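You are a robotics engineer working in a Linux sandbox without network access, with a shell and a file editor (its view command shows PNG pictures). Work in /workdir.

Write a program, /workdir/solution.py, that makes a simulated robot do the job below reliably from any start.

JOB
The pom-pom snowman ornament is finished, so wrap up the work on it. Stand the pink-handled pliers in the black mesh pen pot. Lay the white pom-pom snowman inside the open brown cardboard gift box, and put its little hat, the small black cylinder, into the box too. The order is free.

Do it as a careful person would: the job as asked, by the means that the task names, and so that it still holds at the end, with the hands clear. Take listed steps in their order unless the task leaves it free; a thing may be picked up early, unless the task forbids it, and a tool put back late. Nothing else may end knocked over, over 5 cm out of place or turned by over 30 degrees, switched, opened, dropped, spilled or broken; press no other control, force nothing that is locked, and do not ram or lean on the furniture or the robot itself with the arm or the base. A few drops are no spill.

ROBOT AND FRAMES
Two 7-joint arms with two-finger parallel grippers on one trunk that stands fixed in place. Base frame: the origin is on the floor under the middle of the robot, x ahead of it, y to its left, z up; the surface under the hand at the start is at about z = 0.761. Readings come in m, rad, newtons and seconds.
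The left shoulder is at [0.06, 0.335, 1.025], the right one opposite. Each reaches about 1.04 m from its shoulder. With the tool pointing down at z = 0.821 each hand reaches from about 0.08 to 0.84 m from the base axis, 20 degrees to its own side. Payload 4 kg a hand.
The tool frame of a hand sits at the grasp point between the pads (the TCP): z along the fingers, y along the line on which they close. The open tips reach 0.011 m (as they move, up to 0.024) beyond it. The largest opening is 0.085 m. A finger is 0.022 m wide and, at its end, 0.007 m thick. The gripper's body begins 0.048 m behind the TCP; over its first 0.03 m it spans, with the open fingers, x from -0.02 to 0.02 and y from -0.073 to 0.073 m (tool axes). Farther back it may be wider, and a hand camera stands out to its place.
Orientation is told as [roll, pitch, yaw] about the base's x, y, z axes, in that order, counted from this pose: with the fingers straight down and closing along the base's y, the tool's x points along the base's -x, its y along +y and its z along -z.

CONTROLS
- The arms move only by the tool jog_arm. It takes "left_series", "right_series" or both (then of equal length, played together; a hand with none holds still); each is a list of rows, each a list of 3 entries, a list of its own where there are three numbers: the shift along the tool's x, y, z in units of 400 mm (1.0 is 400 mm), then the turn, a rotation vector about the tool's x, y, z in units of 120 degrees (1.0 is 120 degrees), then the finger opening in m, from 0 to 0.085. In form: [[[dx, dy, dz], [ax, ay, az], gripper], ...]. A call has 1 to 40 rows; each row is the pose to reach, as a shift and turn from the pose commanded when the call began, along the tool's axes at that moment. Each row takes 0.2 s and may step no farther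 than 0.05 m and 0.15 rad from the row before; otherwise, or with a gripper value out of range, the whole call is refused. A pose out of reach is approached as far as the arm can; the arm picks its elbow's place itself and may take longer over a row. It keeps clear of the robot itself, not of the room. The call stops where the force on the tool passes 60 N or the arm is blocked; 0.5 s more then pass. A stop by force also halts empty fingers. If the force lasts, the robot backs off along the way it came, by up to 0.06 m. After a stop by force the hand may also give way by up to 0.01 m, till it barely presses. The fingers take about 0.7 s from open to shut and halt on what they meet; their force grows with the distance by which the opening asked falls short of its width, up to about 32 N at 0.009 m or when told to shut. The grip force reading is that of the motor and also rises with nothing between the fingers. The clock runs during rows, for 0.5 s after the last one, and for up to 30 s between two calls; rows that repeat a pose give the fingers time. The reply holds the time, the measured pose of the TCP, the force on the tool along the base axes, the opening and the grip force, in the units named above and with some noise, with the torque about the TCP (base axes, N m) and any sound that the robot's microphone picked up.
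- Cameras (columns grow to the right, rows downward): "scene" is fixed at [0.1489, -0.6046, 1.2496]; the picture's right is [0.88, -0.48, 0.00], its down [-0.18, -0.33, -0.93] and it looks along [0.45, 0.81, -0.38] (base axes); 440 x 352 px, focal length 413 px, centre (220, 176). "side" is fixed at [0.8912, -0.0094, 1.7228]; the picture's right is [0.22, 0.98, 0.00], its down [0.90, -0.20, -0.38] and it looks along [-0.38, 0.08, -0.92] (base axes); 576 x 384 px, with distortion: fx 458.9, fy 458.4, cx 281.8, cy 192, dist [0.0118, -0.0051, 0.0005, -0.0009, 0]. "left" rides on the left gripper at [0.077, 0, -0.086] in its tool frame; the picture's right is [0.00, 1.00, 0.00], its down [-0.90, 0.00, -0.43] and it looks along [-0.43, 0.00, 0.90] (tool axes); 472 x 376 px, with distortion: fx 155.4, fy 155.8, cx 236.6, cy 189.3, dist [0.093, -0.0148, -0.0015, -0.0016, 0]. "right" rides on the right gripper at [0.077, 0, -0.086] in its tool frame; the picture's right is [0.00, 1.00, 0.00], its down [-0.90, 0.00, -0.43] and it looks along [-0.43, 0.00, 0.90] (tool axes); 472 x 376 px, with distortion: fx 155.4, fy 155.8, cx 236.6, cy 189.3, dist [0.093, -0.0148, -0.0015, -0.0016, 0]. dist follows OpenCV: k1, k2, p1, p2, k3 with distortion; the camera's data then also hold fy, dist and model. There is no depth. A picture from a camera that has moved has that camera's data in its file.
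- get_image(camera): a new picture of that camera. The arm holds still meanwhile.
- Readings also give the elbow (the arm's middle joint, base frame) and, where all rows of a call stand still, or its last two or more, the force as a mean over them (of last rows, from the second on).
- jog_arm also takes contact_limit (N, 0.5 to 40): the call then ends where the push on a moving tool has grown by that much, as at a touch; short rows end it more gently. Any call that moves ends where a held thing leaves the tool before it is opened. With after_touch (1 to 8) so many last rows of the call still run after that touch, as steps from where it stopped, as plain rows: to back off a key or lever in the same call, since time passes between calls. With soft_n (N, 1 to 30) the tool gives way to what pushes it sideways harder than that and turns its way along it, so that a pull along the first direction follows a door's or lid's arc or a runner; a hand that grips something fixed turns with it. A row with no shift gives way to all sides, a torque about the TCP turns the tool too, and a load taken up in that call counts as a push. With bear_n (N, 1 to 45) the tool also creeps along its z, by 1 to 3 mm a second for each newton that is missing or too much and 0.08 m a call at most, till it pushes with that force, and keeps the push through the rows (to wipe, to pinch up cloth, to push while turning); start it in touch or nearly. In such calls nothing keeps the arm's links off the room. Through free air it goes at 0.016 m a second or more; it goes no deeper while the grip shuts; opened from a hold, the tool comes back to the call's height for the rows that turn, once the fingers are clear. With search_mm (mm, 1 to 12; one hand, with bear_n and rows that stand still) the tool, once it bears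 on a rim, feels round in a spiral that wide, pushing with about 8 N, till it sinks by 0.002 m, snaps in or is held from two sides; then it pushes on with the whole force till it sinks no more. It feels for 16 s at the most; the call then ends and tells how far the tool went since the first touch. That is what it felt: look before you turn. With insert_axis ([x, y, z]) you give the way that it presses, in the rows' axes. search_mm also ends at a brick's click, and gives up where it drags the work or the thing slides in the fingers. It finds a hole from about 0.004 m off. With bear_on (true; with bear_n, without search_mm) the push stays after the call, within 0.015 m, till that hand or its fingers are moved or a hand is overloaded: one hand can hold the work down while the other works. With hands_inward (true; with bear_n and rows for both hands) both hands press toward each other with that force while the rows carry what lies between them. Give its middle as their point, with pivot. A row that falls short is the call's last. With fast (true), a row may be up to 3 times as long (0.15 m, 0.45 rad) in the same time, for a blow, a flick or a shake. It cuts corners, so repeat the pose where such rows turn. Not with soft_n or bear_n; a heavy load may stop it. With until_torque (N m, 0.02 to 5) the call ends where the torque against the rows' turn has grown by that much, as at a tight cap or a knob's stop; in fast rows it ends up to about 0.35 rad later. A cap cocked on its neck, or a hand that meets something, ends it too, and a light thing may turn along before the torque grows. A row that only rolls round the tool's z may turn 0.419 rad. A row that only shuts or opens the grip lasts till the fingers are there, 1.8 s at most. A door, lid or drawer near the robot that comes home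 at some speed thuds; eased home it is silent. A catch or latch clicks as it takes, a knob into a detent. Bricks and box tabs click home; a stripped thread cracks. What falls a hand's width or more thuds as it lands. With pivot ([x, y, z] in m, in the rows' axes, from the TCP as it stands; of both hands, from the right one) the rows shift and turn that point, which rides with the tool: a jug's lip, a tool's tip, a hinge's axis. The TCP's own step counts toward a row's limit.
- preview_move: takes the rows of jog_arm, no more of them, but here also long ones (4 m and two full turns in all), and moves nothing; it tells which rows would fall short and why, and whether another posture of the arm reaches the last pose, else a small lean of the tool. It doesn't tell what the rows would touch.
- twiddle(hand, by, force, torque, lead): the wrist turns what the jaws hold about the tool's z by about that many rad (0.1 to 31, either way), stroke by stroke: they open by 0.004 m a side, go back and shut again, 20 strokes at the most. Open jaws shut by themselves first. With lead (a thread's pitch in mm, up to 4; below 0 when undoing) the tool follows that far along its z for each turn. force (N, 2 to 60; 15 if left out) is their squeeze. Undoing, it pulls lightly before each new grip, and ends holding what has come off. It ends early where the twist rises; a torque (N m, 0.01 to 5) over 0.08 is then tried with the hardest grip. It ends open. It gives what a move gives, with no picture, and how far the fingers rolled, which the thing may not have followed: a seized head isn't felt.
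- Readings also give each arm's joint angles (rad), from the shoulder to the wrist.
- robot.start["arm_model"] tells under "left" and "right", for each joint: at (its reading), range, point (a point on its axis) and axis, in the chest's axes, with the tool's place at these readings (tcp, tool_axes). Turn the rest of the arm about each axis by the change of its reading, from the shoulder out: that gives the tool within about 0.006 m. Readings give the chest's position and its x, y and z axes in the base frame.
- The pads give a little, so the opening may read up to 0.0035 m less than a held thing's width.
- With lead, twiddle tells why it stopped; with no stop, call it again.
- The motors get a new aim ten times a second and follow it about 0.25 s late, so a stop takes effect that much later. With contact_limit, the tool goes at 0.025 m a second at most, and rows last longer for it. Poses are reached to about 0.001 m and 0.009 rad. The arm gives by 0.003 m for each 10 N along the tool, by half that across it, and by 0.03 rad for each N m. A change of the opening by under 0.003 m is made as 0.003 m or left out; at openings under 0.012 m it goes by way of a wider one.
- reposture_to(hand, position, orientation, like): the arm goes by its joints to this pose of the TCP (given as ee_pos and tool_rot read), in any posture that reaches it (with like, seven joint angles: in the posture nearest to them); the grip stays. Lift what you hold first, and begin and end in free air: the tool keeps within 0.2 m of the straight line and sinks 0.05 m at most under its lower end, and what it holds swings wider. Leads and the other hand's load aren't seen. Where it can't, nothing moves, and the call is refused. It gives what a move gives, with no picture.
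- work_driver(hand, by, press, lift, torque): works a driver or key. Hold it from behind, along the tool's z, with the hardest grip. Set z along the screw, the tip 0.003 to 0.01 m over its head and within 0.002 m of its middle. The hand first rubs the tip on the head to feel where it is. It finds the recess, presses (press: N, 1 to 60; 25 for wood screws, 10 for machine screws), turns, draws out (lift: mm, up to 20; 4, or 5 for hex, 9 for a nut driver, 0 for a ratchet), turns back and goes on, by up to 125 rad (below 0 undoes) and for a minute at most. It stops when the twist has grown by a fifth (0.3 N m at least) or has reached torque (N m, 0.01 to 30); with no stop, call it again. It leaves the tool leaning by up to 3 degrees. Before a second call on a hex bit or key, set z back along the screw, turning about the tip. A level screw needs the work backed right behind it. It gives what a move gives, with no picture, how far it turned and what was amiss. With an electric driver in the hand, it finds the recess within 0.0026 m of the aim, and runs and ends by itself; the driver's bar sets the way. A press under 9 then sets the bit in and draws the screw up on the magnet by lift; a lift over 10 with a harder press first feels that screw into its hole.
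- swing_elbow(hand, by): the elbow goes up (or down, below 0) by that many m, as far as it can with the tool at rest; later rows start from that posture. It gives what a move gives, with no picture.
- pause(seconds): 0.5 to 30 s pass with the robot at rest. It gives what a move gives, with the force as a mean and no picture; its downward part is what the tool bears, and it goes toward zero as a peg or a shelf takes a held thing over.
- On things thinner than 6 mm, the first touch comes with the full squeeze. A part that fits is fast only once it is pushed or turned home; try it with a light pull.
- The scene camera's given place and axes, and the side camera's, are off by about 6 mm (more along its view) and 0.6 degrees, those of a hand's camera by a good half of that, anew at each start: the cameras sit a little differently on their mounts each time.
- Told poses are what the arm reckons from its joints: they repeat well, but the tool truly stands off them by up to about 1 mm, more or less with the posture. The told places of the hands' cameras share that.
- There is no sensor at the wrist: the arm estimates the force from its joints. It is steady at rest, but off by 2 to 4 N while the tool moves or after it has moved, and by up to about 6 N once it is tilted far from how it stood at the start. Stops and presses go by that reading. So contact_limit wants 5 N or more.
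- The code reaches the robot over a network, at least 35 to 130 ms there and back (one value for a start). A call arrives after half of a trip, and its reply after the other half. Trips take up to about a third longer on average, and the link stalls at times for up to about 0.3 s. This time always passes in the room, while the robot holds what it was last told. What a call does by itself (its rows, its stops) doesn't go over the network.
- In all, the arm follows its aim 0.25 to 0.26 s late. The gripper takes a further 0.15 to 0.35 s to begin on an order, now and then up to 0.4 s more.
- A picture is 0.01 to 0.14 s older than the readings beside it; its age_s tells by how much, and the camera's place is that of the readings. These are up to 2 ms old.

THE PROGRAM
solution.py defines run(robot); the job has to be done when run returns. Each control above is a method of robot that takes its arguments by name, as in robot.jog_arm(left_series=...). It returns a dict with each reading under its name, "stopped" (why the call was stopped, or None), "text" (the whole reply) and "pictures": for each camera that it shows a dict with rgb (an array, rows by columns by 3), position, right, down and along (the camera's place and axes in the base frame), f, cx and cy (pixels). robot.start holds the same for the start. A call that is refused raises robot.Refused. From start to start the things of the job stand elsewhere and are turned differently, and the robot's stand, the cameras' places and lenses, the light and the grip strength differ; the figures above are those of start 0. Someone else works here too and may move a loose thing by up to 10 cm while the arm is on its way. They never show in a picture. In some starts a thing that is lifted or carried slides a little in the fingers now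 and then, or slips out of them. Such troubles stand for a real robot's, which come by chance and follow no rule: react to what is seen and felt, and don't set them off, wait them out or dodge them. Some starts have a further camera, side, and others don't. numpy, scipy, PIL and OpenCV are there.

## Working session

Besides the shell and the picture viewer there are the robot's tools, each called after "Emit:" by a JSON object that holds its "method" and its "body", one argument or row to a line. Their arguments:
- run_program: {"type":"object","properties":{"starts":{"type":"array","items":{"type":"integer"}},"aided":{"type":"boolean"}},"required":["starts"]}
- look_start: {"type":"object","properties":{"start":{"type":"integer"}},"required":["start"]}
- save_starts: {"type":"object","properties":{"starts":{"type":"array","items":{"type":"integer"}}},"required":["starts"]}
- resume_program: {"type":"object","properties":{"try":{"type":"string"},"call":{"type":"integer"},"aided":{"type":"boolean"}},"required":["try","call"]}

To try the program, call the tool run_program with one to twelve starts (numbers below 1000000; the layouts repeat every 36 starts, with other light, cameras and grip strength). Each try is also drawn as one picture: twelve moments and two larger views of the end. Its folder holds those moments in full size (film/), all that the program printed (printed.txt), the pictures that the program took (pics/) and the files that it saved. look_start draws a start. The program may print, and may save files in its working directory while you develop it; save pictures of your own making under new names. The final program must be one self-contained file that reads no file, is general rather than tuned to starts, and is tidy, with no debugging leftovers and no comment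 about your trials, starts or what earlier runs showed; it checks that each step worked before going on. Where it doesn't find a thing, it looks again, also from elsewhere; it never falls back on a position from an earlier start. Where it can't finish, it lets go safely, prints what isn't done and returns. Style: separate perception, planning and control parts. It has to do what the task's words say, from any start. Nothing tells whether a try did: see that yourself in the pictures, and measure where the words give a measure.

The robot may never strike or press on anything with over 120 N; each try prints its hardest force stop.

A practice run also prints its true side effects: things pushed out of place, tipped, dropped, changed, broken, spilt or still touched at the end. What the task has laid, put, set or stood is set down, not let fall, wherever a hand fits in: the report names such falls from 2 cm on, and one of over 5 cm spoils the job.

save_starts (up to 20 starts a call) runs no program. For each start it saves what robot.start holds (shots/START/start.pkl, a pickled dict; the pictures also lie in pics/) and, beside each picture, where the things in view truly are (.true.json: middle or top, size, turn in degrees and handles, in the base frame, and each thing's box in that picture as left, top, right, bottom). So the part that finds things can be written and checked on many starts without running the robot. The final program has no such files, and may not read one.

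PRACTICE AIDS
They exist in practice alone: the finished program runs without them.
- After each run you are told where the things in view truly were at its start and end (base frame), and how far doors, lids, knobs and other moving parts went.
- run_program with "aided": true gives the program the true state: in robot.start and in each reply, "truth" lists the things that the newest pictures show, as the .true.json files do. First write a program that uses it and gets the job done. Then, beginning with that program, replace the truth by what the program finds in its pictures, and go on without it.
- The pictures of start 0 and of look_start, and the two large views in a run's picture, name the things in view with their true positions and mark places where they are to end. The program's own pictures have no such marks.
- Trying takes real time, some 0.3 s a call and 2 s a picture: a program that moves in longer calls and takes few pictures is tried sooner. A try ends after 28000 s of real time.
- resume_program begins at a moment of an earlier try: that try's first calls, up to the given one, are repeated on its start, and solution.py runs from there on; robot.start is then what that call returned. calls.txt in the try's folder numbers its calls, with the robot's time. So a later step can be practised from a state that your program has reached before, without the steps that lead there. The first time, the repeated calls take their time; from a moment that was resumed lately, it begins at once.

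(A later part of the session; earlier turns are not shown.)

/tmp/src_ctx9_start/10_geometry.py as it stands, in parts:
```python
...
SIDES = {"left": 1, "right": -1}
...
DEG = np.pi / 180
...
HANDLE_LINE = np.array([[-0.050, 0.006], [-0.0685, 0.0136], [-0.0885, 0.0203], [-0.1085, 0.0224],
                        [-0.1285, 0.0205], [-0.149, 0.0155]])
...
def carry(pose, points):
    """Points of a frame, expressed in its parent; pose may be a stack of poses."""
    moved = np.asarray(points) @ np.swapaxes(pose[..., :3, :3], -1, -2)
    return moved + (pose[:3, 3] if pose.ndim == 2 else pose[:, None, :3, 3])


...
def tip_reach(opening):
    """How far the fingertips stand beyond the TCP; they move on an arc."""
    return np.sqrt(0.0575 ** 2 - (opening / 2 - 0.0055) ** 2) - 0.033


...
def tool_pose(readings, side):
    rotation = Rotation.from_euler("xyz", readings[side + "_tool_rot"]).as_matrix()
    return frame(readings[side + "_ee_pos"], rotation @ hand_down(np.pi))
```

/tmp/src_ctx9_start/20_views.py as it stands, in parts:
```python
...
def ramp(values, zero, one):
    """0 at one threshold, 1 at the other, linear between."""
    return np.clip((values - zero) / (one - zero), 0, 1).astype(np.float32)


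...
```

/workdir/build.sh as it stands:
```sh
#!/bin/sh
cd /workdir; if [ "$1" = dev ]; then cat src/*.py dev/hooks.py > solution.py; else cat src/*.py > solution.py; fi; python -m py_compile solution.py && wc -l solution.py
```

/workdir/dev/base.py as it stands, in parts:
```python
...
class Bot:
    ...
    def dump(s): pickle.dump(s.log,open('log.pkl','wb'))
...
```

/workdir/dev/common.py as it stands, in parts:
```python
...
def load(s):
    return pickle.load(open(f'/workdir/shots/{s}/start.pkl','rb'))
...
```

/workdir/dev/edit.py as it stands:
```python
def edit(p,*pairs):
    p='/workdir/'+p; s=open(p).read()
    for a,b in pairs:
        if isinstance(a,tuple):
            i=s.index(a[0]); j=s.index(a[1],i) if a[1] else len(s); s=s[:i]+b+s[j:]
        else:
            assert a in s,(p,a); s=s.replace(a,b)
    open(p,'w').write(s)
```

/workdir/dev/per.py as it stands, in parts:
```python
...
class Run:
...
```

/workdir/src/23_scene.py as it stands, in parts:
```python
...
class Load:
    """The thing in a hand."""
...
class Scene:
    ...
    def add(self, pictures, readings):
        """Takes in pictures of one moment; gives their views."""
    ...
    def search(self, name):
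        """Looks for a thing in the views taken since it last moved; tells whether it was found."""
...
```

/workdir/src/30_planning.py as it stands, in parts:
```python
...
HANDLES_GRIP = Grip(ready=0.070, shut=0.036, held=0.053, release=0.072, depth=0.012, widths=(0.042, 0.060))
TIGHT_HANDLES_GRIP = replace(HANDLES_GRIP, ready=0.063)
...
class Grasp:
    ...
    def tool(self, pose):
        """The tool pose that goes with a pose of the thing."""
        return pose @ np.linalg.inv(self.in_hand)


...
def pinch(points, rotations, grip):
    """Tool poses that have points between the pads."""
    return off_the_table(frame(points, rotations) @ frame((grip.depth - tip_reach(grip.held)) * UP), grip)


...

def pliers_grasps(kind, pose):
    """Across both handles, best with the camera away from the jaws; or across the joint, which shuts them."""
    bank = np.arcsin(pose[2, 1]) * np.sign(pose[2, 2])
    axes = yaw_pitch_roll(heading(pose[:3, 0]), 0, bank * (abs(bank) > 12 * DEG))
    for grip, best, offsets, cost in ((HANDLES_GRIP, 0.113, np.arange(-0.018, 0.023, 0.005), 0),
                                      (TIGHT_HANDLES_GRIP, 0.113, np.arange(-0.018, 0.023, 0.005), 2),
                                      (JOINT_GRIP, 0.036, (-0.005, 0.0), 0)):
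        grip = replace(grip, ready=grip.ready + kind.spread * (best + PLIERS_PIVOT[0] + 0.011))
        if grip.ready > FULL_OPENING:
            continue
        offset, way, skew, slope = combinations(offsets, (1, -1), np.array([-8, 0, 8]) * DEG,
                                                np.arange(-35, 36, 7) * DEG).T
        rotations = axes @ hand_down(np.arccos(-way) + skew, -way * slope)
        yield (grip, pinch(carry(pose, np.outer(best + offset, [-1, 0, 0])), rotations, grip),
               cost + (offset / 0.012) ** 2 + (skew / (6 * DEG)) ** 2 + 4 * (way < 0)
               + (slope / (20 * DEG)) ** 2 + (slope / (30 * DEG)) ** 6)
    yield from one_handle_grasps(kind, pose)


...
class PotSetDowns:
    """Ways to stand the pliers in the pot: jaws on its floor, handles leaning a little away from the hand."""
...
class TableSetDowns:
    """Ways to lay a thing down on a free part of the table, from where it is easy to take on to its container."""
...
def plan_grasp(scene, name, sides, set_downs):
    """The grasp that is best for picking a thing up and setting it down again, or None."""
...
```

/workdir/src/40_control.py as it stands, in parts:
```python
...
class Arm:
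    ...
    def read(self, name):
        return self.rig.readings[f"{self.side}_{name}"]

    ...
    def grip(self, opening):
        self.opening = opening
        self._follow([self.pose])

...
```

```bash
cd /workdir && grep -n "def handle_lines" -B3 -A40 src/*.py | head -90
cat > dev/grasp_stats.py <<'E'
import glob,pickle,re,sys,numpy as np,os
np.set_printoptions(precision=1,suppress=True,linewidth=220)
out=[]
for d in sorted(glob.glob('/workdir/runs/0*_start*')):
    n=int(os.path.basename(d)[:3])
    if n<20 or not os.path.exists(d+'/calls.log') or not os.path.exists(d+'/log.pkl'): continue
    lines=open(d+'/calls.log').read().split('\n')
    L=None
    for k,l in enumerate(lines):
        m=re.match(r'\d+ pick ([lr]) 1 .* w (0\.0[456]\d*) (\d+\.\d)',l)
        if m and float(m[3])>15 and float(m[2])>0.04:
            if L is None: L=pickle.load(open(d+'/log.pkl','rb'))['log']
            prev=max(int(re.match(r'\s+look (\d+)',x)[1]) for x in lines[:k] if re.match(r'\s+look (\d+)',x))
            e=L[prev]
            if 'pliers' not in e['poses']: continue
            side={'l':'left','r':'right'}[m[1]]
            P=e['poses']['pliers']; tcp=np.array(e['readings'][side+'_ee_pos'])
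            from scipy.spatial.transform import Rotation as R
            rr=e['readings'][side+'_tool_rot']; z=R.from_euler('xyz',rr).as_matrix()@np.array([0,0,-1.])
            s=(P[2,3]-tcp[2])/z[2]; q=tcp+s*z
            loc=P[:3,:3].T@(q-P[:3,3]); slope=np.degrees(np.arcsin(z@P[:3,0]))
            # outcome
            res='ok'; slid=0
            for j,x in enumerate(lines[k+1:]):
                mm=re.search(r'slid (\d+)',x)
                if mm: slid=max(slid,int(mm[1]))
                if 'left the tool' in x: res='SLIP '+x.split()[1]; break
                if 'let_go' in x: res='ok' if 'lay_down' not in x else 'laid'; break
                if re.match(r'\d+ recover\S* . 1 .* w 0.0[0-3]',x): res='LOST'; break
            out.append((os.path.basename(d),-loc[0]*1e3,slope,float(m[2])*1e3,slid,res))
pickle.dump(out,open('/tmp/gs.pkl','wb'))
E
time python dev/grasp_stats.py; python - <<'E'
import pickle,numpy as np
o=pickle.load(open('/tmp/gs.pkl','rb')); print(len(o))
for lo,hi in((80,100),(100,106),(106,111),(111,116),(116,121),(121,126),(126,131),(131,145)):
    s=[x for x in o if lo<=x[1]<hi]; print(lo,hi,len(s),'slips',sum(x[5][0] in 'SL' for x in s),'slid>8',sum(x[4]>8 for x in s))
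for x in sorted(o,key=lambda x:x[1]):
    if x[1]>122 or x[5][0] in 'SL' or x[4]>8: print(x[0],'%.0f slope %.0f w %.1f slid %d'%x[1:5],x[5])
E
```

```text
src/22_fit.py-22-        return (self.points.min(axis=0) + self.points.max(axis=0)) / 2
src/22_fit.py-23-
src/22_fit.py-24-
src/22_fit.py:25:def handle_lines(spread):
src/22_fit.py-26-    return [(np.c_[HANDLE_LINE * [1, side], np.zeros(len(HANDLE_LINE))] - PLIERS_PIVOT) @ turn(side * spread / 2 * UP)
src/22_fit.py-27-            + PLIERS_PIVOT for side in (1, -1)]
src/22_fit.py-28-
src/22_fit.py-29-
src/22_fit.py-30-def handle_parts(spread):
src/22_fit.py-31-    bead = sphere(HANDLE_RADIUS, 30)
src/22_fit.py-32-    return [np.r_[a + bead, b + bead] for line in handle_lines(spread) for a, b in zip(line, line[1:])]
src/22_fit.py-33-
src/22_fit.py-34-
src/22_fit.py-35-def pliers_kind(spread):
src/22_fit.py-36-    handles = handle_parts(spread)
src/22_fit.py-37-    return Kind({"pink": handles, "black": [PLIERS_JAWS]}, handles + [PLIERS_HEAD, PLIERS_JAWS],
src/22_fit.py-38-                PLIERS_HEAD[:, 2].max(), np.arange(0, 360, 10) * DEG, ("brown", "red"), 0.50, spread=spread)
src/22_fit.py-39-
src/22_fit.py-40-
src/22_fit.py-41-def standing_pliers_kind(spread):
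src/22_fit.py-42-    """The ends of the handles, which show over the rim of the pot."""
src/22_fit.py-43-    ends = [part for part in handle_parts(spread) if part[:, 0].mean() < -0.09]
src/22_fit.py-44-    return Kind({"pink": ends}, ends, 0.0, np.arange(0, 360, 30) * DEG, ("red",), 0.40, spread=spread)
src/22_fit.py-45-
src/22_fit.py-46-
src/22_fit.py-47-def rim_parts():
src/22_fit.py-48-    rings = np.stack([circle(radius, z, 16) for radius in (POT_RADIUS - 0.003, POT_RADIUS)
src/22_fit.py-49-                      for z in (POT_HEIGHT - 0.005, POT_HEIGHT)], axis=1)
src/22_fit.py-50-    return list(np.concatenate([rings, np.roll(rings, 1, axis=0)], axis=1))
src/22_fit.py-51-
src/22_fit.py-52-
src/22_fit.py-53-def wall_parts():
src/22_fit.py-54-    (x, y), heights = BOX_SIZE[:2] / 2, (0, BOX_SIZE[2])
src/22_fit.py-55-    return [wall for side in (1, -1) for wall in (cuboid((side * x, side * (x - BOX_WALL)), (-y, y), heights),
src/22_fit.py-56-                                                  cuboid((-x, x), (side * y, side * (y - BOX_WALL)), heights))]
src/22_fit.py-57-
src/22_fit.py-58-
src/22_fit.py-59-def ball_parts(fluff):
src/22_fit.py-60-    return [centre + sphere(radius + fluff) for centre, radius in zip(BALL_CENTRES, BALL_RADII)]
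src/22_fit.py-61-
src/22_fit.py-62-
src/22_fit.py-63-HAT_PART = cylinder(HAT_RADIUS, -HAT_HEIGHT / 2, HAT_HEIGHT / 2)
src/22_fit.py-64-POT_BASE = cylinder(POT_RADIUS, 0, POT_FLOOR)
src/22_fit.py-65-PLIERS_HEAD = cuboid((-0.047, -0.015), (-0.010, 0.010), (-0.005, 0.005))
185
80 100 1 slips 0 slid>8 0
100 106 6 slips 0 slid>8 0
106 111 22 slips 7 slid>8 1
111 116 121 slips 25 slid>8 1
116 121 10 slips 3 slid>8 0
121 126 10 slips 3 slid>8 3
126 131 7 slips 3 slid>8 2
131 145 5 slips 5 slid>8 0
044_start296 109 slope 7 w 53.9 slid 0 SLIP pick/rise
035_start255 109 slope 7 w 54.0 slid 0 LOST
023_start188 109 slope 7 w 53.6 slid 0 SLIP pick/rise
023_start183 110 slope 0 w 53.6 slid 0 SLIP place
035_start253 111 slope -7 w 53.5 slid 5 LOST
030_start203 111 slope 28 w 54.0 slid 18 ok
035_start253 111 slope -7 w 53.5 slid 0 SLIP pick/rise
037_start109 111 slope -7 w 53.6 slid 0 SLIP recover/lay_down
039_start274 111 slope 21 w 54.7 slid 0 SLIP pick/rise
030_start202 112 slope 21 w 55.6 slid 32 SLIP recover/lay_down
039_start281 113 slope 14 w 54.1 slid 0 SLIP pick/rise
035_start252 114 slope 7 w 54.1 slid 0 LOST
035_start254 114 slope -0 w 54.0 slid 0 SLIP pick/rise
035_start257 114 slope 7 w 53.9 slid 0 LOST
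043_start292 114 slope 0 w 54.0 slid 0 SLIP pick/rise
035_start254 114 slope 0 w 54.0 slid 0 LOST
029_start193 115 slope 0 w 54.0 slid 0 SLIP pick/rise
021_start169 115 slope 0 w 54.5 slid 0 SLIP pick/rise
029_start199 115 slope -0 w 54.0 slid 0 SLIP pick/rise
022_start131 115 slope -0 w 54.0 slid 0 SLIP place
030_start208 115 slope 0 w 54.0 slid 0 SLIP pick/rise
043_start286 115 slope -28 w 54.0 slid 0 SLIP pick/rise
039_start276 115 slope -0 w 54.1 slid 0 SLIP pick/rise
022_start131 115 slope -0 w 54.0 slid 0 SLIP pick/rise
044_start301 115 slope 0 w 54.0 slid 0 SLIP pick/rise
035_start256 115 slope -0 w 54.4 slid 0 LOST
039_start273 115 slope 0 w 54.1 slid 0 SLIP pick/rise
035_start259 115 slope -0 w 54.4 slid 0 LOST
044_start301 115 slope 0 w 54.3 slid 0 SLIP pick/rise
043_start294 115 slope 0 w 54.0 slid 0 SLIP pick/rise
035_start258 115 slope -0 w 54.0 slid 0 LOST
043_start292 116 slope 0 w 54.0 slid 0 SLIP pick/rise
030_start208 116 slope 0 w 54.0 slid 0 SLIP pick/rise
035_start256 116 slope -12 w 53.8 slid 0 SLIP place
036_start260 119 slope 7 w 53.2 slid 0 SLIP pick/rise
020_start116 120 slope 0 w 53.7 slid 0 SLIP pick/rise
030_start198 121 slope -7 w 54.0 slid 10 laid
035_start256 122 slope -14 w 53.1 slid 0 SLIP pick/rise
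021_start177 123 slope -21 w 53.6 slid 0 laid
021_start177 123 slope -21 w 53.6 slid 0 SLIP pick/rise
020_start120 124 slope 0 w 54.0 slid 0 ok
044_start302 125 slope 28 w 53.2 slid 42 SLIP recover/rise
020_start116 126 slope -7 w 53.2 slid 0 ok
032_start198 126 slope -7 w 55.2 slid 26 laid
044_start302 126 slope 21 w 51.2 slid 0 SLIP pick/rise
032_start198 126 slope -7 w 54.0 slid 0 ok
035_start259 127 slope -14 w 54.0 slid 0 ok
044_start300 129 slope 0 w 54.0 slid 26 ok
036_start264 130 slope -0 w 54.0 slid 4 ok
029_start194 130 slope 0 w 53.1 slid 13 SLIP place
032_start193 130 slope 0 w 54.0 slid 0 SLIP pick/rise
044_start302 135 slope 0 w 52.0 slid 0 SLIP pick/rise
036_start266 136 slope -0 w 53.3 slid 0 SLIP pick/rise
029_start192 136 slope -7 w 52.6 slid 0 SLIP pick/rise
043_start286 136 slope -14 w 51.6 slid 0 SLIP pick/rise
032_start214 137 slope -14 w 51.5 slid 0 SLIP pick/rise
real	0m5.228s
user	0m1.435s
sys	0m2.657s
```

```bash
cd /workdir && sed -n 1,24p src/10_geometry.py; cat dev/resume.py | head -40; cat src/23_scene.py
```

```text
# ======================================================================================
# Geometry
# ======================================================================================

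TABLE_Z = 0.761
SAFE_Z = TABLE_Z + 0.120    # over everything that stands on the table
FULL_OPENING = 0.085
SIDES = {"left": 1, "right": -1}
UP = np.array([0.0, 0.0, 1.0])
DEG = np.pi / 180

BOX_SIZE = np.array([0.125, 0.085, 0.070])      # frame: middle of the underside, x lengthwise
BOX_WALL, BOX_FLOOR = 0.003, 0.004
POT_RADIUS, POT_HEIGHT, POT_FLOOR = 0.040, 0.098, 0.004     # frame: middle of the underside
HAT_RADIUS, HAT_HEIGHT = 0.0125, 0.022          # frame: its middle
BALL_CENTRES = np.array([[0, 0, 0], [0.046, 0, -0.005]])    # snowman: body, head
BALL_RADII = np.array([0.026, 0.021])
FLUFF = 0.003                                   # loose yarn around each ball
NOSE = np.array([0.044, -0.004, 0.019])
HANDLE_RADIUS = 0.0045                          # pliers' frame: tip of the jaws, handles along -x
HANDLE_LINE = np.array([[-0.050, 0.006], [-0.0685, 0.0136], [-0.0885, 0.0203], [-0.1085, 0.0224],
                        [-0.1285, 0.0205], [-0.149, 0.0155]])
PLIERS_PIVOT = np.array([-0.0225, 0.0, 0.0])

# usage: resume.py TRY name...   builds a dev solution that resumes a try and stows only the named things
import sys,pickle,subprocess,numpy as np
subprocess.run(['/workdir/build.sh','dev'])
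st=pickle.load(open(f'/workdir/runs/{sys.argv[1]}/log.pkl','rb'))
def plain(o): return {k:plain(v) for k,v in o.items()} if isinstance(o,dict) else np.asarray(o).tolist()
open('/workdir/solution.py','a').write(f'''
_MODEL={plain(st['start']['arm_model'])!r}
_run2=run
def run(robot):
    s=robot.start; s.update(robot.pause(seconds=0.5)); s['arm_model']=_MODEL
    s['pictures']={{c:robot.get_image(camera=c)['pictures'][c] for c in {list(st['log'][0]['pics'])!r}}}
    _stow=Job.stow; Job.stow=lambda self,name: _stow(self,name) if name in {sys.argv[2:]!r} else False
    _run2(robot)
''')


def standing_poses(pot):
    """Ways in which the pliers can stand in the pot, jaws down."""
    toward, spin, foot = combinations(IN_POT[0].headings, np.arange(-60, 91, 30) * DEG, (0.008, -0.010, -0.028)).T
    at_rim = 0.027 - 0.017 * np.abs(np.sin(spin))
    slant = np.arctan2(at_rim - foot, POT_HEIGHT - POT_FLOOR)
    tips = pot[:3, 3] + POT_FLOOR * UP + foot[:, None] * level(toward)
    return frame(tips, yaw_pitch_roll(toward, np.pi / 2 + slant, spin))


def is_inside(name, pose, container):
    """Whether a thing in this pose is where the job wants it."""
    local = np.linalg.inv(container) @ pose
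    if name == "pliers":
        waist = carry(local, [-0.09, 0, 0])
        return np.hypot(*waist[:2]) < POT_RADIUS and waist[2] < POT_HEIGHT + 0.015 and local[2, 0] < -0.7
    centres = carry(local, BALL_CENTRES if name == "snowman" else np.zeros((1, 3)))
    return bool((np.abs(centres) < BOX_SIZE * [0.5, 0.5, 0.9]).all())


@dataclass
class Load:
    """The thing in a hand."""
    name: str
    side: str
    in_hand: np.ndarray     # its pose in the tool frame
    astray: bool = False    # whether the hand's camera last showed that it is not there


class Scene:
    """All that has been seen so far, and where the things of the job are believed to be."""

    MEMORY = 16         # views that a search draws on
    MOVED = 0.008       # a smaller shift is put down to the cameras
    ON_TABLE, ON_TOP = (0.0,), (0.012, 0.030, 0.050, 0.070)     # heights at which things are looked for

    def __init__(self, cameras, models):
        self.models, self.calibration = models, Calibration(cameras)
        self.tints = {name: [] for name in cameras}
        self.views, self.poses, self.load = [], {}, None
        self.kinds = dict(KINDS)                # the form that each thing is in
        self.since = dict.fromkeys(KINDS, 0)    # first view taken after each thing last moved
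        self.first_views = []                   # of the table before anything on it was touched
        self.first_places, self.last_places = {}, {}
        self.handled = set()                    # the things that have been in a hand
        self.cargo = {}                         # of a container that has moved: its old pose and what was in it

    def add(self, pictures, readings):
        """Takes in pictures of one moment; gives their views."""
        views = [View(name, picture, self.calibration.mounts, robot_parts(readings, self.models, name),
                      self.tints[name]) for name, picture in pictures.items()]
        if self.load:
            self._follow_load(views, tool_pose(readings, self.load.side))
        self.calibration.learn(views)
        self.views += views
        return views

    def _follow_load(self, views, tool):
        """Sees how the load sits between the pads, then blanks it out of the views."""
        load, kind = self.load, KINDS[self.load.name]
        for view in (view for view in views if view.name == load.side):
            expected = tool @ load.in_hand
            pose = fit_held(load.name, views, tool, expected)
            merit, shift = agreement(kind, views, pose), displacement(kind, expected, pose)
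            if load.name == "pliers":   # a small turn in the hand takes their tip a long way
                load.astray = merit < 0.7 * kind.enough
                has_slid = not load.astray and shift > self.MOVED / 2
            else:
                load.astray = merit < kind.enough and Patch(view, kind, expected).belies(expected)
                has_slid = merit > max(kind.enough, agreement(kind, views, expected) + 0.1) and shift > self.MOVED
            if has_slid:
                load.in_hand = np.linalg.inv(tool) @ pose
        for view in views:
            parts = [carry(tool @ load.in_hand, part) for parts in kind.layers.values() for part in parts]
            view.clear &= cv2.dilate(view.mask(parts), disc(5)) == 0

    def forget(self, name, keep=0):
        """A thing has moved; only the last few views may still show it."""
        kind = KINDS[name]
        if name in self.poses:
            pose = self.poses.pop(name)
            self.last_places[name] = carry(pose, kind.middle)
            if name not in self.first_places and self._first_agreement(kind, pose) > 1.2 * kind.enough:
                self.first_places[name] = self.last_places[name]
        self.since[name], self.kinds[name] = len(self.views) - keep, kind

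    def doubt(self, name):
        """A thing is not found again; unless it has been in a hand, what was taken for it may have been a shadow."""
        if name not in self.handled:
            self.first_places.pop(name, None)
            self.last_places.pop(name, None)

    def take(self, name, side, in_hand):
        self.forget(name)
        self.handled.add(name)
        self.load = Load(name, side, in_hand)

    def part_with(self, tool):
        """The load has left the hand."""
        self.forget(self.load.name)
        self.last_places[self.load.name], self.load = tool[:3, 3], None

    def _best_views(self, name, pose):
        return best_views(self.views[self.since[name]:], carry(pose, KINDS[name].middle), 8, 0.04)

    def _first_agreement(self, kind, pose):
        return agreement(kind, best_views(self.first_views, carry(pose, kind.middle), 8, 0.04), pose)

    def is_stowed(self, name):
        container = CONTAINERS.get(name)
        return (name in self.poses and container in self.poses
                and is_inside(name, self.poses[name], self.poses[container]))

    def _is_other_thing(self, name, pose, views):
        """Whether a find is better explained by something else that looks alike."""
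        if name not in LOOKALIKES:
            return False
        kind, other = KINDS[name], LOOKALIKES[name]
        middle = carry(pose, kind.middle)
        if "pot" in self.poses and np.linalg.norm((middle - self.poses["pot"][:3, 3])[:2]) < POT_RADIUS + 0.005:
            return True
        if "pliers" in self.poses and np.linalg.norm(middle - carry(self.poses["pliers"], [-0.008, 0, 0])) < 0.015:
            return True
        merit = agreement(kind, views, pose)
        has_moved = np.linalg.norm(middle - self.first_places.get(name, middle)) > np.ptp(kind.points, axis=0).max()
        if has_moved and self._first_agreement(kind, pose) > 0.55 * merit:
            return True     # it has been there all along
        rival = fit(other, views, frame([*middle[:2], TABLE_Z + other.rest]))
        outdone = (np.linalg.norm((rival[:3, 3] - middle)[:2]) < other.points[:, 0].max()
                   and evidence(other, views, rival) > evidence(kind, views, pose))
        if name == "snowman":
            return outdone or not shows_both_balls(views, pose)
        return outdone and not has_moved and agreement(other, views, rival) > merit - 0.12  # shade widens a hat

    def _settle(self, name):
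        """Sharpens a find; it lies flat on the table unless views from several sides clearly speak against that."""
        views = self._best_views(name, self.poses[name])
        kind, pose = fit_form(FORMS[name], self.kinds[name], views, self.poses[name])
        if name == "pliers":
            kind, pose = right_way_round(kind, views, pose)
        if name in CONTAINERS and len(distinct(views, 0.10)) >= 3:
            flat = fit(kind, views, frame([*pose[:2, 3], TABLE_Z + kind.rest], turn(heading(pose[:3, 0]) * UP)))
            loose = fit(kind, views, pose, LOOSE if name == "pliers" else RISE)
            loose = raised(loose, max(TABLE_Z - lowest(loose, kind.points), 0))
            rise = np.max(carry(loose, kind.points)[:, 2] - carry(flat, kind.points)[:, 2])
            flat_evidence, loose_evidence = evidence(kind, views, flat), evidence(kind, views, loose)
            pose = loose if rise > 0.007 and loose_evidence - flat_evidence > 0.1 * abs(loose_evidence) else flat
        self.kinds[name], self.poses[name] = kind, pose

    def _find_in_box(self, name, views):
        kind, box = IN_BOX[name], self.poses["box"]
        views = [view.through(carry(box, BOX_OPENING)) for view in best_views(views, box[:3, 3], 6, 0.04)]
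        if not views:
            return None
        poses = [fit(kind, views, guess) for guess in guesses(kind, views, box[2, 3] + BOX_FLOOR, 2)]
        pose = max(poses, key=lambda pose: evidence(kind, views, pose))
        return pose if agreement(kind, views, pose) > kind.enough and is_inside(name, pose, box) else None

    def _find_in_pot(self, name, views):
        pot = self.poses["pot"]
        views = best_views(views, pot[:3, 3] + POT_HEIGHT * UP, 6, 0.04)
        if not views:
            return None
        over_pot = replace(IN_POT[0], solid=[cylinder(POT_RADIUS, POT_HEIGHT, 0.15)])
        patches = [Patch(view, over_pot, pot) for view in views]
        poses = sorted(standing_poses(pot), key=lambda pose: -sum(patch.score(pose) for patch in patches))
        for guess in poses[:3]:
            kind, pose = fit_form(IN_POT, IN_POT[0], views, guess, LOOSE)
            if agreement(kind, views, pose) > kind.enough and is_inside(name, pose, pot):
                return pose
        return None

    def _find_at(self, name, views, rises):
        """The best find at some heights over the table, as form and pose; an unlikely one needs more witnesses."""
        on_table, last_place = rises == self.ON_TABLE, self.last_places.get(name)
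        anchor = self.poses["box"][:3, 3] if last_place is None and "box" in self.poses else last_place
        free = SLIDE if on_table else RISE if name == "hat" else LOOSE
        best, best_rank = None, 0
        for form, rise in itertools.product(FORMS[name][::4], rises):
            for guess in guesses(form, views, TABLE_Z + rise, 5 if on_table and form is KINDS[name] else 2):
                near = best_views(views, carry(guess, form.middle), 10, 0.04)
                if not near or agreement(form, near, guess) < 0.3 * form.enough:
                    continue
                kind, pose = fit_form(FORMS[name], form, near, guess, free)
                distance = 0 if anchor is None else np.linalg.norm((carry(pose, kind.middle) - anchor)[:2])
                likely = name == "box" or last_place is not None and distance < 0.18
                merit = agreement(kind, near, pose) - 0.6 * max(distance - 0.35, 0)
                rank = merit * np.sqrt(openness(kind, near, pose))      # the shade in a gap looks black, too
                if (merit > kind.enough and rank > best_rank
                        and witnesses(kind, near, pose) >= (3 if not on_table else 1 if likely else 2)
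                        and not self._is_other_thing(name, pose, near)):
                    best, best_rank = (kind, pose), rank
        return best

    def search(self, name):
        """Looks for a thing in the views taken since it last moved; tells whether it was found."""
        views, container = self.views[self.since[name]:], CONTAINERS.get(name)
        if not views:
            return False
        if container in self.poses:
            pose = self._find_in_box(name, views) if container == "box" else self._find_in_pot(name, views)
            if pose is not None:
                self.poses[name] = pose
                return True
        views = views[-self.MEMORY:]
        find = self._find_at(name, views, self.ON_TABLE)
        if find is None and container and len(distinct(views, 0.10)) >= 3:
            find = self._find_at(name, views, self.ON_TOP)
        if find is not None:
            self.kinds[name], self.poses[name] = find
            self._settle(name)
            if name in self.cargo:
                self._bring_along(name, *self.cargo.pop(name))
        return find is not None

    def take_stock(self):
        """Looks for all things in the views of the untouched table, and keeps these views for comparison."""
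        self.first_views = list(self.views)
        for name in KINDS:
            self.search(name)

    def _bring_along(self, container, before, contents):
        """A container was found upright in a new place, so what was in it has gone with it."""
        now = self.poses[container]
        swing = wrap(2 * (heading(now[:3, 0]) - heading(before[:3, 0]))) / 2
        motion = frame(now[:3, 3], turn(swing * UP)) @ frame(-before[:3, 3])
        self.poses.update({name: motion @ pose for name, pose in contents.items()})

    def examine(self, name):
        """Goes over a find again once it has been seen from close by; tells whether it stands."""
        self._settle(name)
        if self._is_other_thing(name, self.poses[name], self._best_views(name, self.poses[name])):
            del self.poses[name]
        return name in self.poses

    def sight(self, name, views):
        """The largest share of a thing's place that any of the views shows in some detail."""
        pose = self.poses[name]
        patches = [Patch(view, self.kinds[name], pose) for view in views]
        return max(patch.judge(pose)[0] * (patch.scale > 250) for patch in patches)

    def confirm(self, name, views):
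        """Whether new views show a thing where it was; if so, they sharpen its pose."""
        kind, before = self.kinds[name], self.poses[name]
        merit, now = agreement(kind, views, before), fit(kind, views, before)
        gone = merit < 0.4 * kind.enough and (name in CONTAINERS.values()
                                              or any(Patch(view, kind, before).belies(before) for view in views))
        if gone or (displacement(kind, before, now) > self.MOVED and agreement(kind, views, now) > merit + 0.15):
            return False
        self.poses[name] = fit(kind, self._best_views(name, before), before)
        return True

    def review(self, views):
        """Checks the known things against new views; gives the names of those that are no longer in place."""
        moved = []
        for name in [name for name in self.poses if not self.is_stowed(name)]:
            if self.sight(name, views) < 0.45 or self.confirm(name, views):
                continue
            contents = {thing: self.poses[thing] for thing, container in CONTAINERS.items()
                        if container == name and self.is_stowed(thing)}
            self.cargo[name] = self.poses[name], contents
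            for thing in [name, *contents]:
                self.forget(thing, keep=len(views))
            self.search(name)
            moved.append(name)
        return moved

    def heights(self, grid, without):
        """How high things stand over each cell (0 where nothing does), where thin clutter lies, and bare paper."""
        views = best_views(self.views, np.r_[grid.xy.mean(axis=(0, 1)), TABLE_Z], 12, 0.12)
        heights, known = np.zeros(grid.shape, np.float32), np.zeros(grid.shape, np.uint8)
        for name, pose in self.poses.items():
            kind = self.kinds[name]
            known |= footprint(grid, carry(pose, np.r_[PLIERS_HEAD, PLIERS_JAWS] if name == "pliers" else kind.points))
            for part in [] if name in without else kind.solid:
                stamp(heights, grid, carry(pose, part))

        def hull(cue, rise, least, thickness=0.0, kind=None):
            filled = np.uint8(consensus(views, cue, grid.plane(TABLE_Z + rise), kind) > least)
            return cv2.morphologyEx(filled, cv2.MORPH_OPEN, disc(thickness / 2 / grid.cell))

        def widened(cells, distance):
            return cv2.dilate(cells, disc(distance / grid.cell))

        for rise in np.arange(0.024, 0.11, 0.012):
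            np.maximum(heights, hull("red", rise, 0.7, 0.006) * (TABLE_Z + rise + 0.006), out=heights)
        yarn = hull("woolly", YARN_RADIUS, 0.45, 0.05, YARN) & (widened(known, 0.004) == 0)
        yarn = cv2.morphologyEx(yarn, cv2.MORPH_OPEN, disc(0.025 / grid.cell))
        np.maximum(heights, widened(yarn, 0.006) * (TABLE_Z + 2 * YARN_RADIUS), out=heights)
        beyond_table = widened(hull("clutter", 0.0, 0.5, 0.10), 0.02)
        box_shadow = hull("brown", 0.006, 0.3) & widened(known, 0.04)
        open_table = (widened(known | box_shadow, 0.005) | beyond_table) == 0
        lumps = hull("clutter", 0.010, 0.75, 0.016) & open_table
        np.maximum(heights, lumps * (TABLE_Z + 0.018), out=heights)
        return heights, hull("clutter", 0.003, 0.35) & open_table, hull("bare", 0.0, 0.6)


def footprint(grid, points):
    cells = (points[:, 1::-1] - grid.low[::-1]) / grid.cell
    mask = np.zeros(grid.shape, np.uint8)
    return cv2.fillConvexPoly(mask, cv2.convexHull(np.int32(np.rint(cells))), 1)


def stamp(heights, grid, part):
    """Raises a height map to the top of a convex part."""
    levels = np.linspace(part[:, 2].mean(), part[:, 2].max(), 6)
    for low, high in zip(np.r_[0, levels[1:]], levels[1:]):
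        np.maximum(heights, footprint(grid, part[part[:, 2] >= low]) * np.float32(high), out=heights)
```

```bash
cd /workdir && cat > dev/replan.py <<'E'
# usage: replan.py TRY...   re-plans every pliers grasp of a try from the logged state
exec(open('/workdir/dev/per.py').read())
import re
def describe(g,sc):
    if g is None: return 'None'
    P=sc.poses['pliers']; T=g.tool(P); z=T[:3,2]; q=T[:3,3]+(P[2,3]-T[2,3])/z[2]*z; loc=P[:3,:3].T@(q-P[:3,3])
    return '%s ready %.0f held %.0f at %.0f slope %.0f way %+.0f'%(g.side,g.grip.ready*1e3,g.grip.held*1e3,-loc[0]*1e3,np.arcsin(z@P[:3,0])/DEG,-np.sign(T[:3,0]@P[:3,0]))
def states(name):
    r=Run(name,1); lines=open(f'/workdir/runs/{name}/calls.log').read().split('\n'); last=0; done=1
    for k,l in enumerate(lines):
        m=re.match(r'\s+look (\d+)',l)
        if m: last=int(m[1])
        if l.strip().startswith('plan pliers') and 'look' in lines[k-1] and 'pick' in lines[k-2] and last+1<len(r.log):
            for e in r.log[done:last+1]:
                r.sc.load=e['load'] and Load(**e['load']); r.sc.add(e['pics'],e['readings'])
            done=last+1; r.sc.load=None
            r.sc.poses=dict(r.log[last+1]['poses']); r.sc.since=dict(r.log[last+1]['since'])
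            if 'pliers' in r.sc.poses and 'pot' in r.sc.poses: yield last,r.sc
if __name__=='__main__':
    for name in sys.argv[1:]:
        for i,sc in states(name):
            g=plan_grasp(sc,'pliers',SIDES,PotSetDowns(sc,'pliers'))
            print(name,i,describe(g,sc),'' if g else '| table: '+describe(plan_grasp(sc,'pliers',SIDES,TableSetDowns(sc,'pliers')),sc),flush=True)
E
cp src/30_planning.py /tmp/30_old.py
sed -i 's/np.arange(-0.018, 0.023, 0.005)/np.arange(-0.018, 0.008, 0.005)/' src/30_planning.py
(time python dev/replan.py 044_start302 036_start266 029_start192 043_start286 032_start214 021_start177) > /tmp/r1.txt 2>&1 &
(time python dev/replan.py 032_start193 029_start194 036_start264 044_start300 032_start198 035_start259 020_start116 020_start120) > /tmp/r2.txt 2>&1; wait; cat /tmp/r1.txt /tmp/r2.txt
```

```text
044_start302 31 left ready 70 held 53 at 120 slope -0 way +1 
044_start302 36 left ready 70 held 53 at 117 slope 21 way +1 
044_start302 41 left ready 63 held 53 at 115 slope 28 way +1 
044_start302 47 left ready 70 held 53 at 112 slope -14 way +1 
036_start266 27 left ready 70 held 53 at 120 slope -0 way +1 
036_start266 32 left ready 70 held 53 at 115 slope 0 way +1 
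029_start192 27 left ready 70 held 53 at 120 slope 0 way +1 
029_start192 32 left ready 70 held 53 at 114 slope 7 way +1 
043_start286 35 None | table: left ready 40 held 20 at 32 slope -14 way +1
043_start286 40 None | table: left ready 70 held 53 at 115 slope -28 way +1
043_start286 45 None | table: left ready 70 held 53 at 115 slope -28 way +1
043_start286 51 left ready 70 held 53 at 115 slope 0 way +1 
032_start214 27 None | table: left ready 40 held 20 at 32 slope -14 way +1
032_start214 46 left ready 70 held 53 at 121 slope -7 way +1 
032_start214 52 left ready 70 held 53 at 115 slope 0 way +1 
021_start177 27 right ready 70 held 53 at 123 slope -21 way +1 
021_start177 32 right ready 70 held 53 at 123 slope -21 way +1 
021_start177 38 right ready 70 held 53 at 115 slope 0 way +1 

real	1m19.039s
user	1m16.829s
sys	0m1.178s
032_start193 25 left ready 70 held 53 at 115 slope -0 way +1 
032_start193 30 left ready 70 held 53 at 114 slope 7 way +1 
029_start194 27 left ready 70 held 53 at 120 slope 0 way +1 
029_start194 33 left ready 70 held 53 at 115 slope 18 way +1 
036_start264 27 left ready 70 held 53 at 120 slope 0 way +1 
044_start300 27 left ready 70 held 53 at 119 slope 7 way +1 
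032_start198 32 None | table: left ready 40 held 20 at 37 slope -7 way +1
032_start198 39 None | table: left ready 40 held 20 at 36 slope 0 way +1
035_start259 39 left ready 70 held 53 at 115 slope 0 way +1 
035_start259 45 left ready 70 held 53 at 122 slope -14 way +1 
020_start116 27 left ready 70 held 53 at 114 slope 7 way +1 
020_start116 32 left ready 70 held 53 at 120 slope 0 way +1 
020_start120 27 left ready 70 held 53 at 119 slope 7 way +1 

real	1m29.039s
user	1m28.057s
sys	0m1.556s
```

```bash
cd /workdir && grep -n "def tip_reach" -A6 src/*.py; cat > /tmp/b.py <<'E'
exec(open('/workdir/dev/per.py').read())
import re,os
out=[]
for d in sorted(glob.glob('/workdir/runs/0*_start*')):
    n=int(os.path.basename(d)[:3])
    if n<14 or n==35 or not os.path.exists(d+'/calls.log') or not os.path.exists(d+'/log.pkl'): continue
    lines=open(d+'/calls.log').read().split('\n'); L=None
    for k,l in enumerate(lines):
        m=re.match(r'\d+ pick ([lr]) 1 +(\[.*?\]) (\[.*?\]).* w (0\.0[456]\d*) (\d+\.\d)',l)
        if m and float(m[5])>15 and float(m[4])>0.04:
            if L is None: L=pickle.load(open(d+'/log.pkl','rb'))['log']
            prev=max(int(re.match(r'\s+look (\d+)',x)[1]) for x in lines[:k] if re.match(r'\s+look (\d+)',x))
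            e=L[prev]
            if 'pliers' not in e['poses']: continue
            side={'l':'left','r':'right'}[m[1]]
            P=e['poses']['pliers']; T=tool_pose(e['readings'],side); T[:3,3]=np.array(eval(m[2]))/1e3
            w=carry(np.linalg.inv(T)@P,[-0.1085,0,0]); way=-np.sign(T[:3,0]@P[:3,0])
            slope=np.degrees(np.arcsin(T[:3,2]@P[:3,0]))
            res='ok'; slid=0
            for j,x in enumerate(lines[k+1:]):
                mm=re.search(r'slid (\d+)',x)
                if mm: slid=max(slid,int(mm[1]))
                if 'left the tool' in x: res='SLIP '+x.split()[1]; break
                if 'let_go' in x: res='ok' if 'lay_down' not in x else 'laid'; break
                if re.match(r'\d+ recover\S* . 1 .* w 0.0[0-3]',x): res='LOST'; break
            out.append((os.path.basename(d),-way*w[0]*1e3,(tip_reach(0.053)-w[2])*1e3,slope,float(m[4])*1e3,slid,res))
print(len(out))
for x in sorted(out,key=lambda x:min(11-abs(x[1]),x[2])):
    mg=min(11-abs(x[1]),x[2])
    if mg<2.5: print(x[0],'margin %.1f'%mg,'ahead %.0f depth %.1f slope %.0f w %.1f slid %d'%x[1:6],x[6])
for lo,hi in((-30,-10),(-10,-5),(-5,-2),(-2,0),(0,2),(2,3),(3,4),(4,5),(5,20)):
    s=[x for x in out if lo<=min(11-abs(x[1]),x[2])<hi]; print(lo,hi,len(s),'slips',sum(x[6][0] in 'SL' for x in s),'slid>3',sum(x[5]>3 for x in s))
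E
python /tmp/b.py
```

```text
src/10_geometry.py:125:def tip_reach(opening):
src/10_geometry.py-126-    """How far the fingertips stand beyond the TCP; they move on an arc."""
src/10_geometry.py-127-    return np.sqrt(0.0575 ** 2 - (opening / 2 - 0.0055) ** 2) - 0.033
src/10_geometry.py-128-
src/10_geometry.py-129-
src/10_geometry.py-130-def finger_sections(opening):
src/10_geometry.py-131-    """The links of one finger and half of the palm: (half width in x, outline in tool y, z)."""
220
029_start193 margin -152.7 ahead 164 depth -8.0 slope 0 w 46.8 slid 0 ok
029_start193 margin -152.4 ahead 163 depth -8.9 slope -0 w 46.8 slid 0 ok
029_start193 margin -152.1 ahead 163 depth -8.3 slope -0 w 46.8 slid 0 ok
032_start214 margin -17.3 ahead 28 depth 9.1 slope -14 w 51.5 slid 0 SLIP pick/rise
019_start142 margin -16.6 ahead 28 depth 9.9 slope -14 w 51.4 slid 0 SLIP pick/rise
043_start286 margin -16.6 ahead 28 depth 8.8 slope -14 w 51.6 slid 0 SLIP pick/rise
018_start142 margin -16.5 ahead 27 depth 9.9 slope -14 w 51.4 slid 0 SLIP pick/rise
029_start192 margin -16.4 ahead 27 depth 5.8 slope -7 w 52.6 slid 0 SLIP pick/rise
036_start266 margin -15.6 ahead 27 depth 4.6 slope -0 w 53.3 slid 0 SLIP pick/rise
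044_start302 margin -14.8 ahead 26 depth 4.4 slope 0 w 52.0 slid 0 SLIP pick/rise
018_start109 margin -14.0 ahead 25 depth 7.6 slope -21 w 53.6 slid 0 ok
032_start193 margin -11.3 ahead 22 depth 5.5 slope 0 w 54.0 slid 0 SLIP pick/rise
029_start194 margin -11.0 ahead 22 depth 5.5 slope 0 w 53.1 slid 13 SLIP place
036_start264 margin -10.3 ahead 21 depth 4.6 slope -0 w 54.0 slid 4 ok
044_start300 margin -10.1 ahead 21 depth 4.5 slope 0 w 54.0 slid 26 ok
015_start12 margin -9.4 ahead 20 depth 4.6 slope -0 w 54.1 slid 9 ok
044_start302 margin -8.2 ahead 14 depth -8.2 slope 21 w 51.2 slid 0 SLIP pick/rise
032_start198 margin -7.4 ahead 18 depth 5.8 slope -7 w 54.0 slid 0 ok
044_start302 margin -7.2 ahead 14 depth -7.2 slope 28 w 53.2 slid 42 SLIP recover/rise
020_start116 margin -6.9 ahead 18 depth 5.6 slope -7 w 53.2 slid 0 ok
018_start126 margin -6.9 ahead 18 depth 6.5 slope -14 w 54.0 slid 12 ok
032_start198 margin -5.7 ahead 17 depth 6.5 slope -7 w 55.2 slid 26 laid
018_start122 margin -5.0 ahead 16 depth 10.1 slope 2 w 53.2 slid 0 ok
020_start120 margin -4.2 ahead 15 depth 4.5 slope 0 w 54.0 slid 0 ok
014_start33 margin -3.5 ahead 3 depth -3.5 slope 35 w 54.0 slid 5 ok
018_start142 margin -3.3 ahead 14 depth 8.9 slope -28 w 53.6 slid 0 SLIP pick/rise
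021_start177 margin -3.1 ahead 14 depth 7.7 slope -21 w 53.6 slid 0 SLIP pick/rise
020_start131 margin -3.0 ahead 6 depth -3.0 slope 28 w 54.0 slid 0 ok
039_start275 margin -2.8 ahead 6 depth -2.8 slope 28 w 54.0 slid 4 ok
021_start177 margin -2.7 ahead 14 depth 6.5 slope -21 w 53.6 slid 0 laid
020_start116 margin -2.4 ahead 13 depth 0.5 slope 0 w 53.7 slid 0 SLIP pick/rise
023_start183 margin -2.3 ahead 13 depth 6.0 slope -7 w 53.9 slid 4 ok
044_start296 margin -2.2 ahead 13 depth 2.5 slope 0 w 53.7 slid 0 ok
037_start109 margin -1.9 ahead 13 depth 6.2 slope -14 w 54.0 slid 4 ok
030_start198 margin -1.8 ahead 13 depth 6.0 slope -7 w 54.0 slid 4 ok
030_start198 margin -1.7 ahead 13 depth 5.0 slope -7 w 54.0 slid 10 laid
019_start142 margin -1.6 ahead 13 depth 6.0 slope -7 w 53.9 slid 0 ok
029_start198 margin -1.5 ahead 12 depth 5.9 slope -7 w 54.0 slid 0 ok
036_start260 margin -1.0 ahead 12 depth -1.0 slope 7 w 53.2 slid 0 SLIP pick/rise
015_start23 margin -0.7 ahead 2 depth -0.7 slope 28 w 54.1 slid 0 ok
021_start131 margin -0.6 ahead 1 depth -0.6 slope 28 w 54.0 slid 0 ok
030_start203 margin -0.5 ahead 1 depth -0.5 slope 28 w 54.0 slid 18 ok
039_start274 margin -0.4 ahead 1 depth -0.4 slope 21 w 54.7 slid 0 SLIP pick/rise
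014_start3 margin -0.4 ahead 6 depth -0.4 slope 7 w 54.1 slid 4 ok
022_start131 margin -0.3 ahead 11 depth 5.8 slope -7 w 54.0 slid 0 ok
043_start291 margin 0.2 ahead 2 depth 0.2 slope 7 w 54.0 slid 5 ok
044_start296 margin 0.2 ahead 2 depth 0.2 slope 7 w 53.9 slid 0 SLIP pick/rise
023_start188 margin 0.2 ahead 2 depth 0.2 slope 7 w 53.6 slid 0 SLIP pick/rise
030_start202 margin 0.3 ahead 2 depth 0.3 slope 21 w 55.6 slid 32 SLIP recover/lay_down
015_start22 margin 0.3 ahead 2 depth 0.3 slope 21 w 54.7 slid 0 ok
014_start8 margin 0.6 ahead 8 depth 0.6 slope -0 w 53.6 slid 0 SLIP pick/rise
039_start274 margin 1.1 ahead 4 depth 1.1 slope 14 w 54.0 slid 0 ok
020_start123 margin 1.3 ahead 10 depth 2.2 slope 7 w 54.0 slid 0 ok
023_start183 margin 1.5 ahead 3 depth 1.5 slope 0 w 53.6 slid 0 SLIP place
032_start219 margin 1.5 ahead 9 depth 3.6 slope -7 w 54.1 slid 0 ok
030_start209 margin 1.8 ahead 5 depth 1.8 slope 14 w 54.1 slid 7 ok
021_start173 margin 1.9 ahead 4 depth 1.9 slope 14 w 54.0 slid 6 ok
039_start281 margin 1.9 ahead 4 depth 1.9 slope 14 w 54.1 slid 7 ok
039_start281 margin 1.9 ahead 4 depth 1.9 slope 14 w 54.1 slid 0 SLIP pick/rise
016_start29 margin 2.0 ahead 4 depth 2.0 slope 14 w 54.4 slid 0 ok
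014_start33 margin 2.1 ahead -9 depth 4.9 slope 28 w 53.6 slid 0 SLIP pick/rise
032_start213 margin 2.4 ahead -9 depth 2.5 slope 28 w 54.0 slid 0 ok
-30 -10 12 slips 9 slid>3 3
-10 -5 8 slips 2 slid>3 4
-5 -2 10 slips 3 slid>3 3
-2 0 12 slips 2 slid>3 5
0 2 14 slips 6 slid>3 5
2 3 8 slips 1 slid>3 2
3 4 42 slips 5 slid>3 5
4 5 91 slips 15 slid>3 12
5 20 20 slips 1 slid>3 2
```

```bash
cd /workdir && cp /tmp/30_old.py src/30_planning.py && grep -n "def ramp" -A4 src/*.py && python - <<'E'
import sys; sys.path.insert(0,'/workdir/dev')
from edit import edit
edit('src/30_planning.py',
('''def pliers_grasps(kind, pose):
''','''def swivel_costs(tools, pose, grip):
    """The pliers swing down in the hand, or are squeezed out, unless the pads cover the widest part of the handles."""
    widest = HANDLE_LINE[np.argmax(HANDLE_LINE[:, 1]), 0]
    across, _, along = carry(np.linalg.inv(tools) @ pose, [[widest, 0, 0]])[:, 0].T
    cover = np.minimum(0.011 - np.abs(across), tip_reach(grip.held) - along)
    return np.where(cover > -0.004, ramp(cover, 0.004, 0.002), np.inf)


def pliers_grasps(kind, pose):
'''),
('''    for grip, best, offsets, cost in ((HANDLES_GRIP, 0.113, np.arange(-0.018, 0.023, 0.005), 0),
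                                      (TIGHT_HANDLES_GRIP, 0.113, np.arange(-0.018, 0.023, 0.005), 2),
''','''    for grip, best, offsets, cost in ((HANDLES_GRIP, 0.113, np.arange(-0.018, 0.011, 0.004), 0),
                                      (TIGHT_HANDLES_GRIP, 0.113, np.arange(-0.018, 0.011, 0.004), 2),
'''),
('''        yield (grip, pinch(carry(pose, np.outer(best + offset, [-1, 0, 0])), rotations, grip),
               cost + (offset / 0.012) ** 2 + (skew / (6 * DEG)) ** 2 + 4 * (way < 0)
               + (slope / (20 * DEG)) ** 2 + (slope / (30 * DEG)) ** 6)
''','''        tools = pinch(carry(pose, np.outer(best + offset, [-1, 0, 0])), rotations, grip)
        costs = (cost + (offset / 0.012) ** 2 + (skew / (6 * DEG)) ** 2 + 4 * (way < 0)
                 + (slope / (20 * DEG)) ** 2 + (slope / (30 * DEG)) ** 6)
        yield grip, tools, costs if grip.makeshift else costs + swivel_costs(tools, pose, grip)
'''))
E
sed -i "s|    return '%s ready %.0f held %.0f at %.0f slope %.0f way %+.0f'%(|    w=carry(g.in_hand,[-0.1085,0,0])\n    return 'cover %.1f '%(1e3*min(0.011-abs(w[0]),tip_reach(0.053)-w[2]))+'%s ready %.0f held %.0f at %.0f slope %.0f way %+.0f'%(|" dev/replan.py
(time python dev/replan.py 044_start302 036_start266 029_start192 043_start286 032_start214 021_start177 039_start275 030_start203 039_start274) > /tmp/r1.txt 2>&1 &
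(time python dev/replan.py 032_start193 029_start194 036_start264 044_start300 032_start198 035_start259 020_start116 020_start120 044_start296 044_start297 044_start299 044_start301) > /tmp/r2.txt 2>&1; wait; cat /tmp/r1.txt /tmp/r2.txt
```

```text
src/20_views.py:5:def ramp(values, zero, one):
src/20_views.py-6-    """0 at one threshold, 1 at the other, linear between."""
src/20_views.py-7-    return np.clip((values - zero) / (one - zero), 0, 1).astype(np.float32)
src/20_views.py-8-
src/20_views.py-9-
044_start302 31 cover -3.4 left ready 70 held 53 at 123 slope -0 way +1 
044_start302 36 cover 0.2 left ready 70 held 53 at 116 slope 21 way +1 
044_start302 41 cover -2.9 left ready 70 held 53 at 118 slope 28 way +1 
044_start302 47 cover 5.0 left ready 70 held 53 at 113 slope -14 way +1 
036_start266 27 cover -3.4 left ready 70 held 53 at 123 slope -0 way +1 
036_start266 32 cover 4.5 left ready 70 held 53 at 115 slope 0 way +1 
029_start192 27 cover -3.4 left ready 70 held 53 at 123 slope 0 way +1 
029_start192 32 cover 5.0 left ready 70 held 53 at 110 slope 7 way +1 
043_start286 35 None | table: cover -62.8 left ready 40 held 20 at 32 slope -14 way +1
043_start286 40 None | table: cover 4.4 left ready 70 held 53 at 116 slope -28 way +1
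043_start286 45 None | table: cover 4.4 left ready 70 held 53 at 116 slope -28 way +1
043_start286 51 cover 4.5 left ready 70 held 53 at 115 slope 0 way +1 
032_start214 27 None | table: cover -62.8 left ready 40 held 20 at 32 slope -14 way +1
032_start214 46 cover -0.1 left ready 70 held 53 at 120 slope -7 way +1 
032_start214 52 cover 4.5 left ready 70 held 53 at 115 slope 0 way +1 
021_start177 27 cover -1.8 right ready 70 held 53 at 122 slope -21 way +1 
021_start177 32 cover -1.8 right ready 70 held 53 at 122 slope -21 way +1 
021_start177 38 cover 4.5 right ready 70 held 53 at 115 slope 0 way +1 
039_start275 27 cover 3.0 left ready 70 held 53 at 108 slope 21 way +1 
030_start203 27 cover 3.0 left ready 70 held 53 at 108 slope 21 way +1 
039_start274 25 cover 3.0 left ready 70 held 53 at 108 slope 21 way +1 
039_start274 30 cover 3.8 left ready 70 held 53 at 109 slope 14 way +1 

real	1m49.014s
user	1m46.195s
sys	0m1.759s
032_start193 25 cover 4.5 left ready 70 held 53 at 115 slope -0 way +1 
032_start193 30 cover 4.5 left ready 70 held 53 at 114 slope 7 way +1 
029_start194 27 cover -3.5 left ready 70 held 53 at 123 slope 0 way +1 
029_start194 33 cover 5.6 left ready 70 held 53 at 115 slope 18 way +1 
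036_start264 27 cover -3.4 left ready 70 held 53 at 123 slope 0 way +1 
044_start300 27 cover -2.6 left ready 70 held 53 at 122 slope 7 way +1 
032_start198 32 None | table: cover -60.4 left ready 40 held 20 at 37 slope -7 way +1
032_start198 39 None | table: cover -61.5 left ready 40 held 20 at 36 slope 0 way +1
035_start259 39 cover 4.5 left ready 70 held 53 at 115 slope 0 way +1 
035_start259 45 cover -1.1 left ready 70 held 53 at 121 slope -14 way +1 
020_start116 27 cover 4.5 left ready 70 held 53 at 114 slope 7 way +1 
020_start116 32 cover -3.5 left ready 70 held 53 at 123 slope 0 way +1 
020_start120 27 cover -2.6 left ready 70 held 53 at 122 slope 7 way +1 
044_start296 32 cover 4.5 left ready 70 held 53 at 114 slope 7 way +1 
044_start296 37 cover 4.5 left ready 70 held 53 at 114 slope 7 way +1 
044_start297 27 cover 5.0 left ready 63 held 53 at 110 slope 7 way +1 
044_start299 27 cover 4.5 left ready 70 held 53 at 115 slope 0 way +1 
044_start301 25 cover 4.5 left ready 70 held 53 at 115 slope 0 way +1 
044_start301 30 cover 4.5 left ready 70 held 53 at 115 slope -0 way +1 
044_start301 35 cover 4.5 left ready 70 held 53 at 115 slope 0 way +1 

real	2m8.740s
user	2m8.079s
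sys	0m2.186s
```

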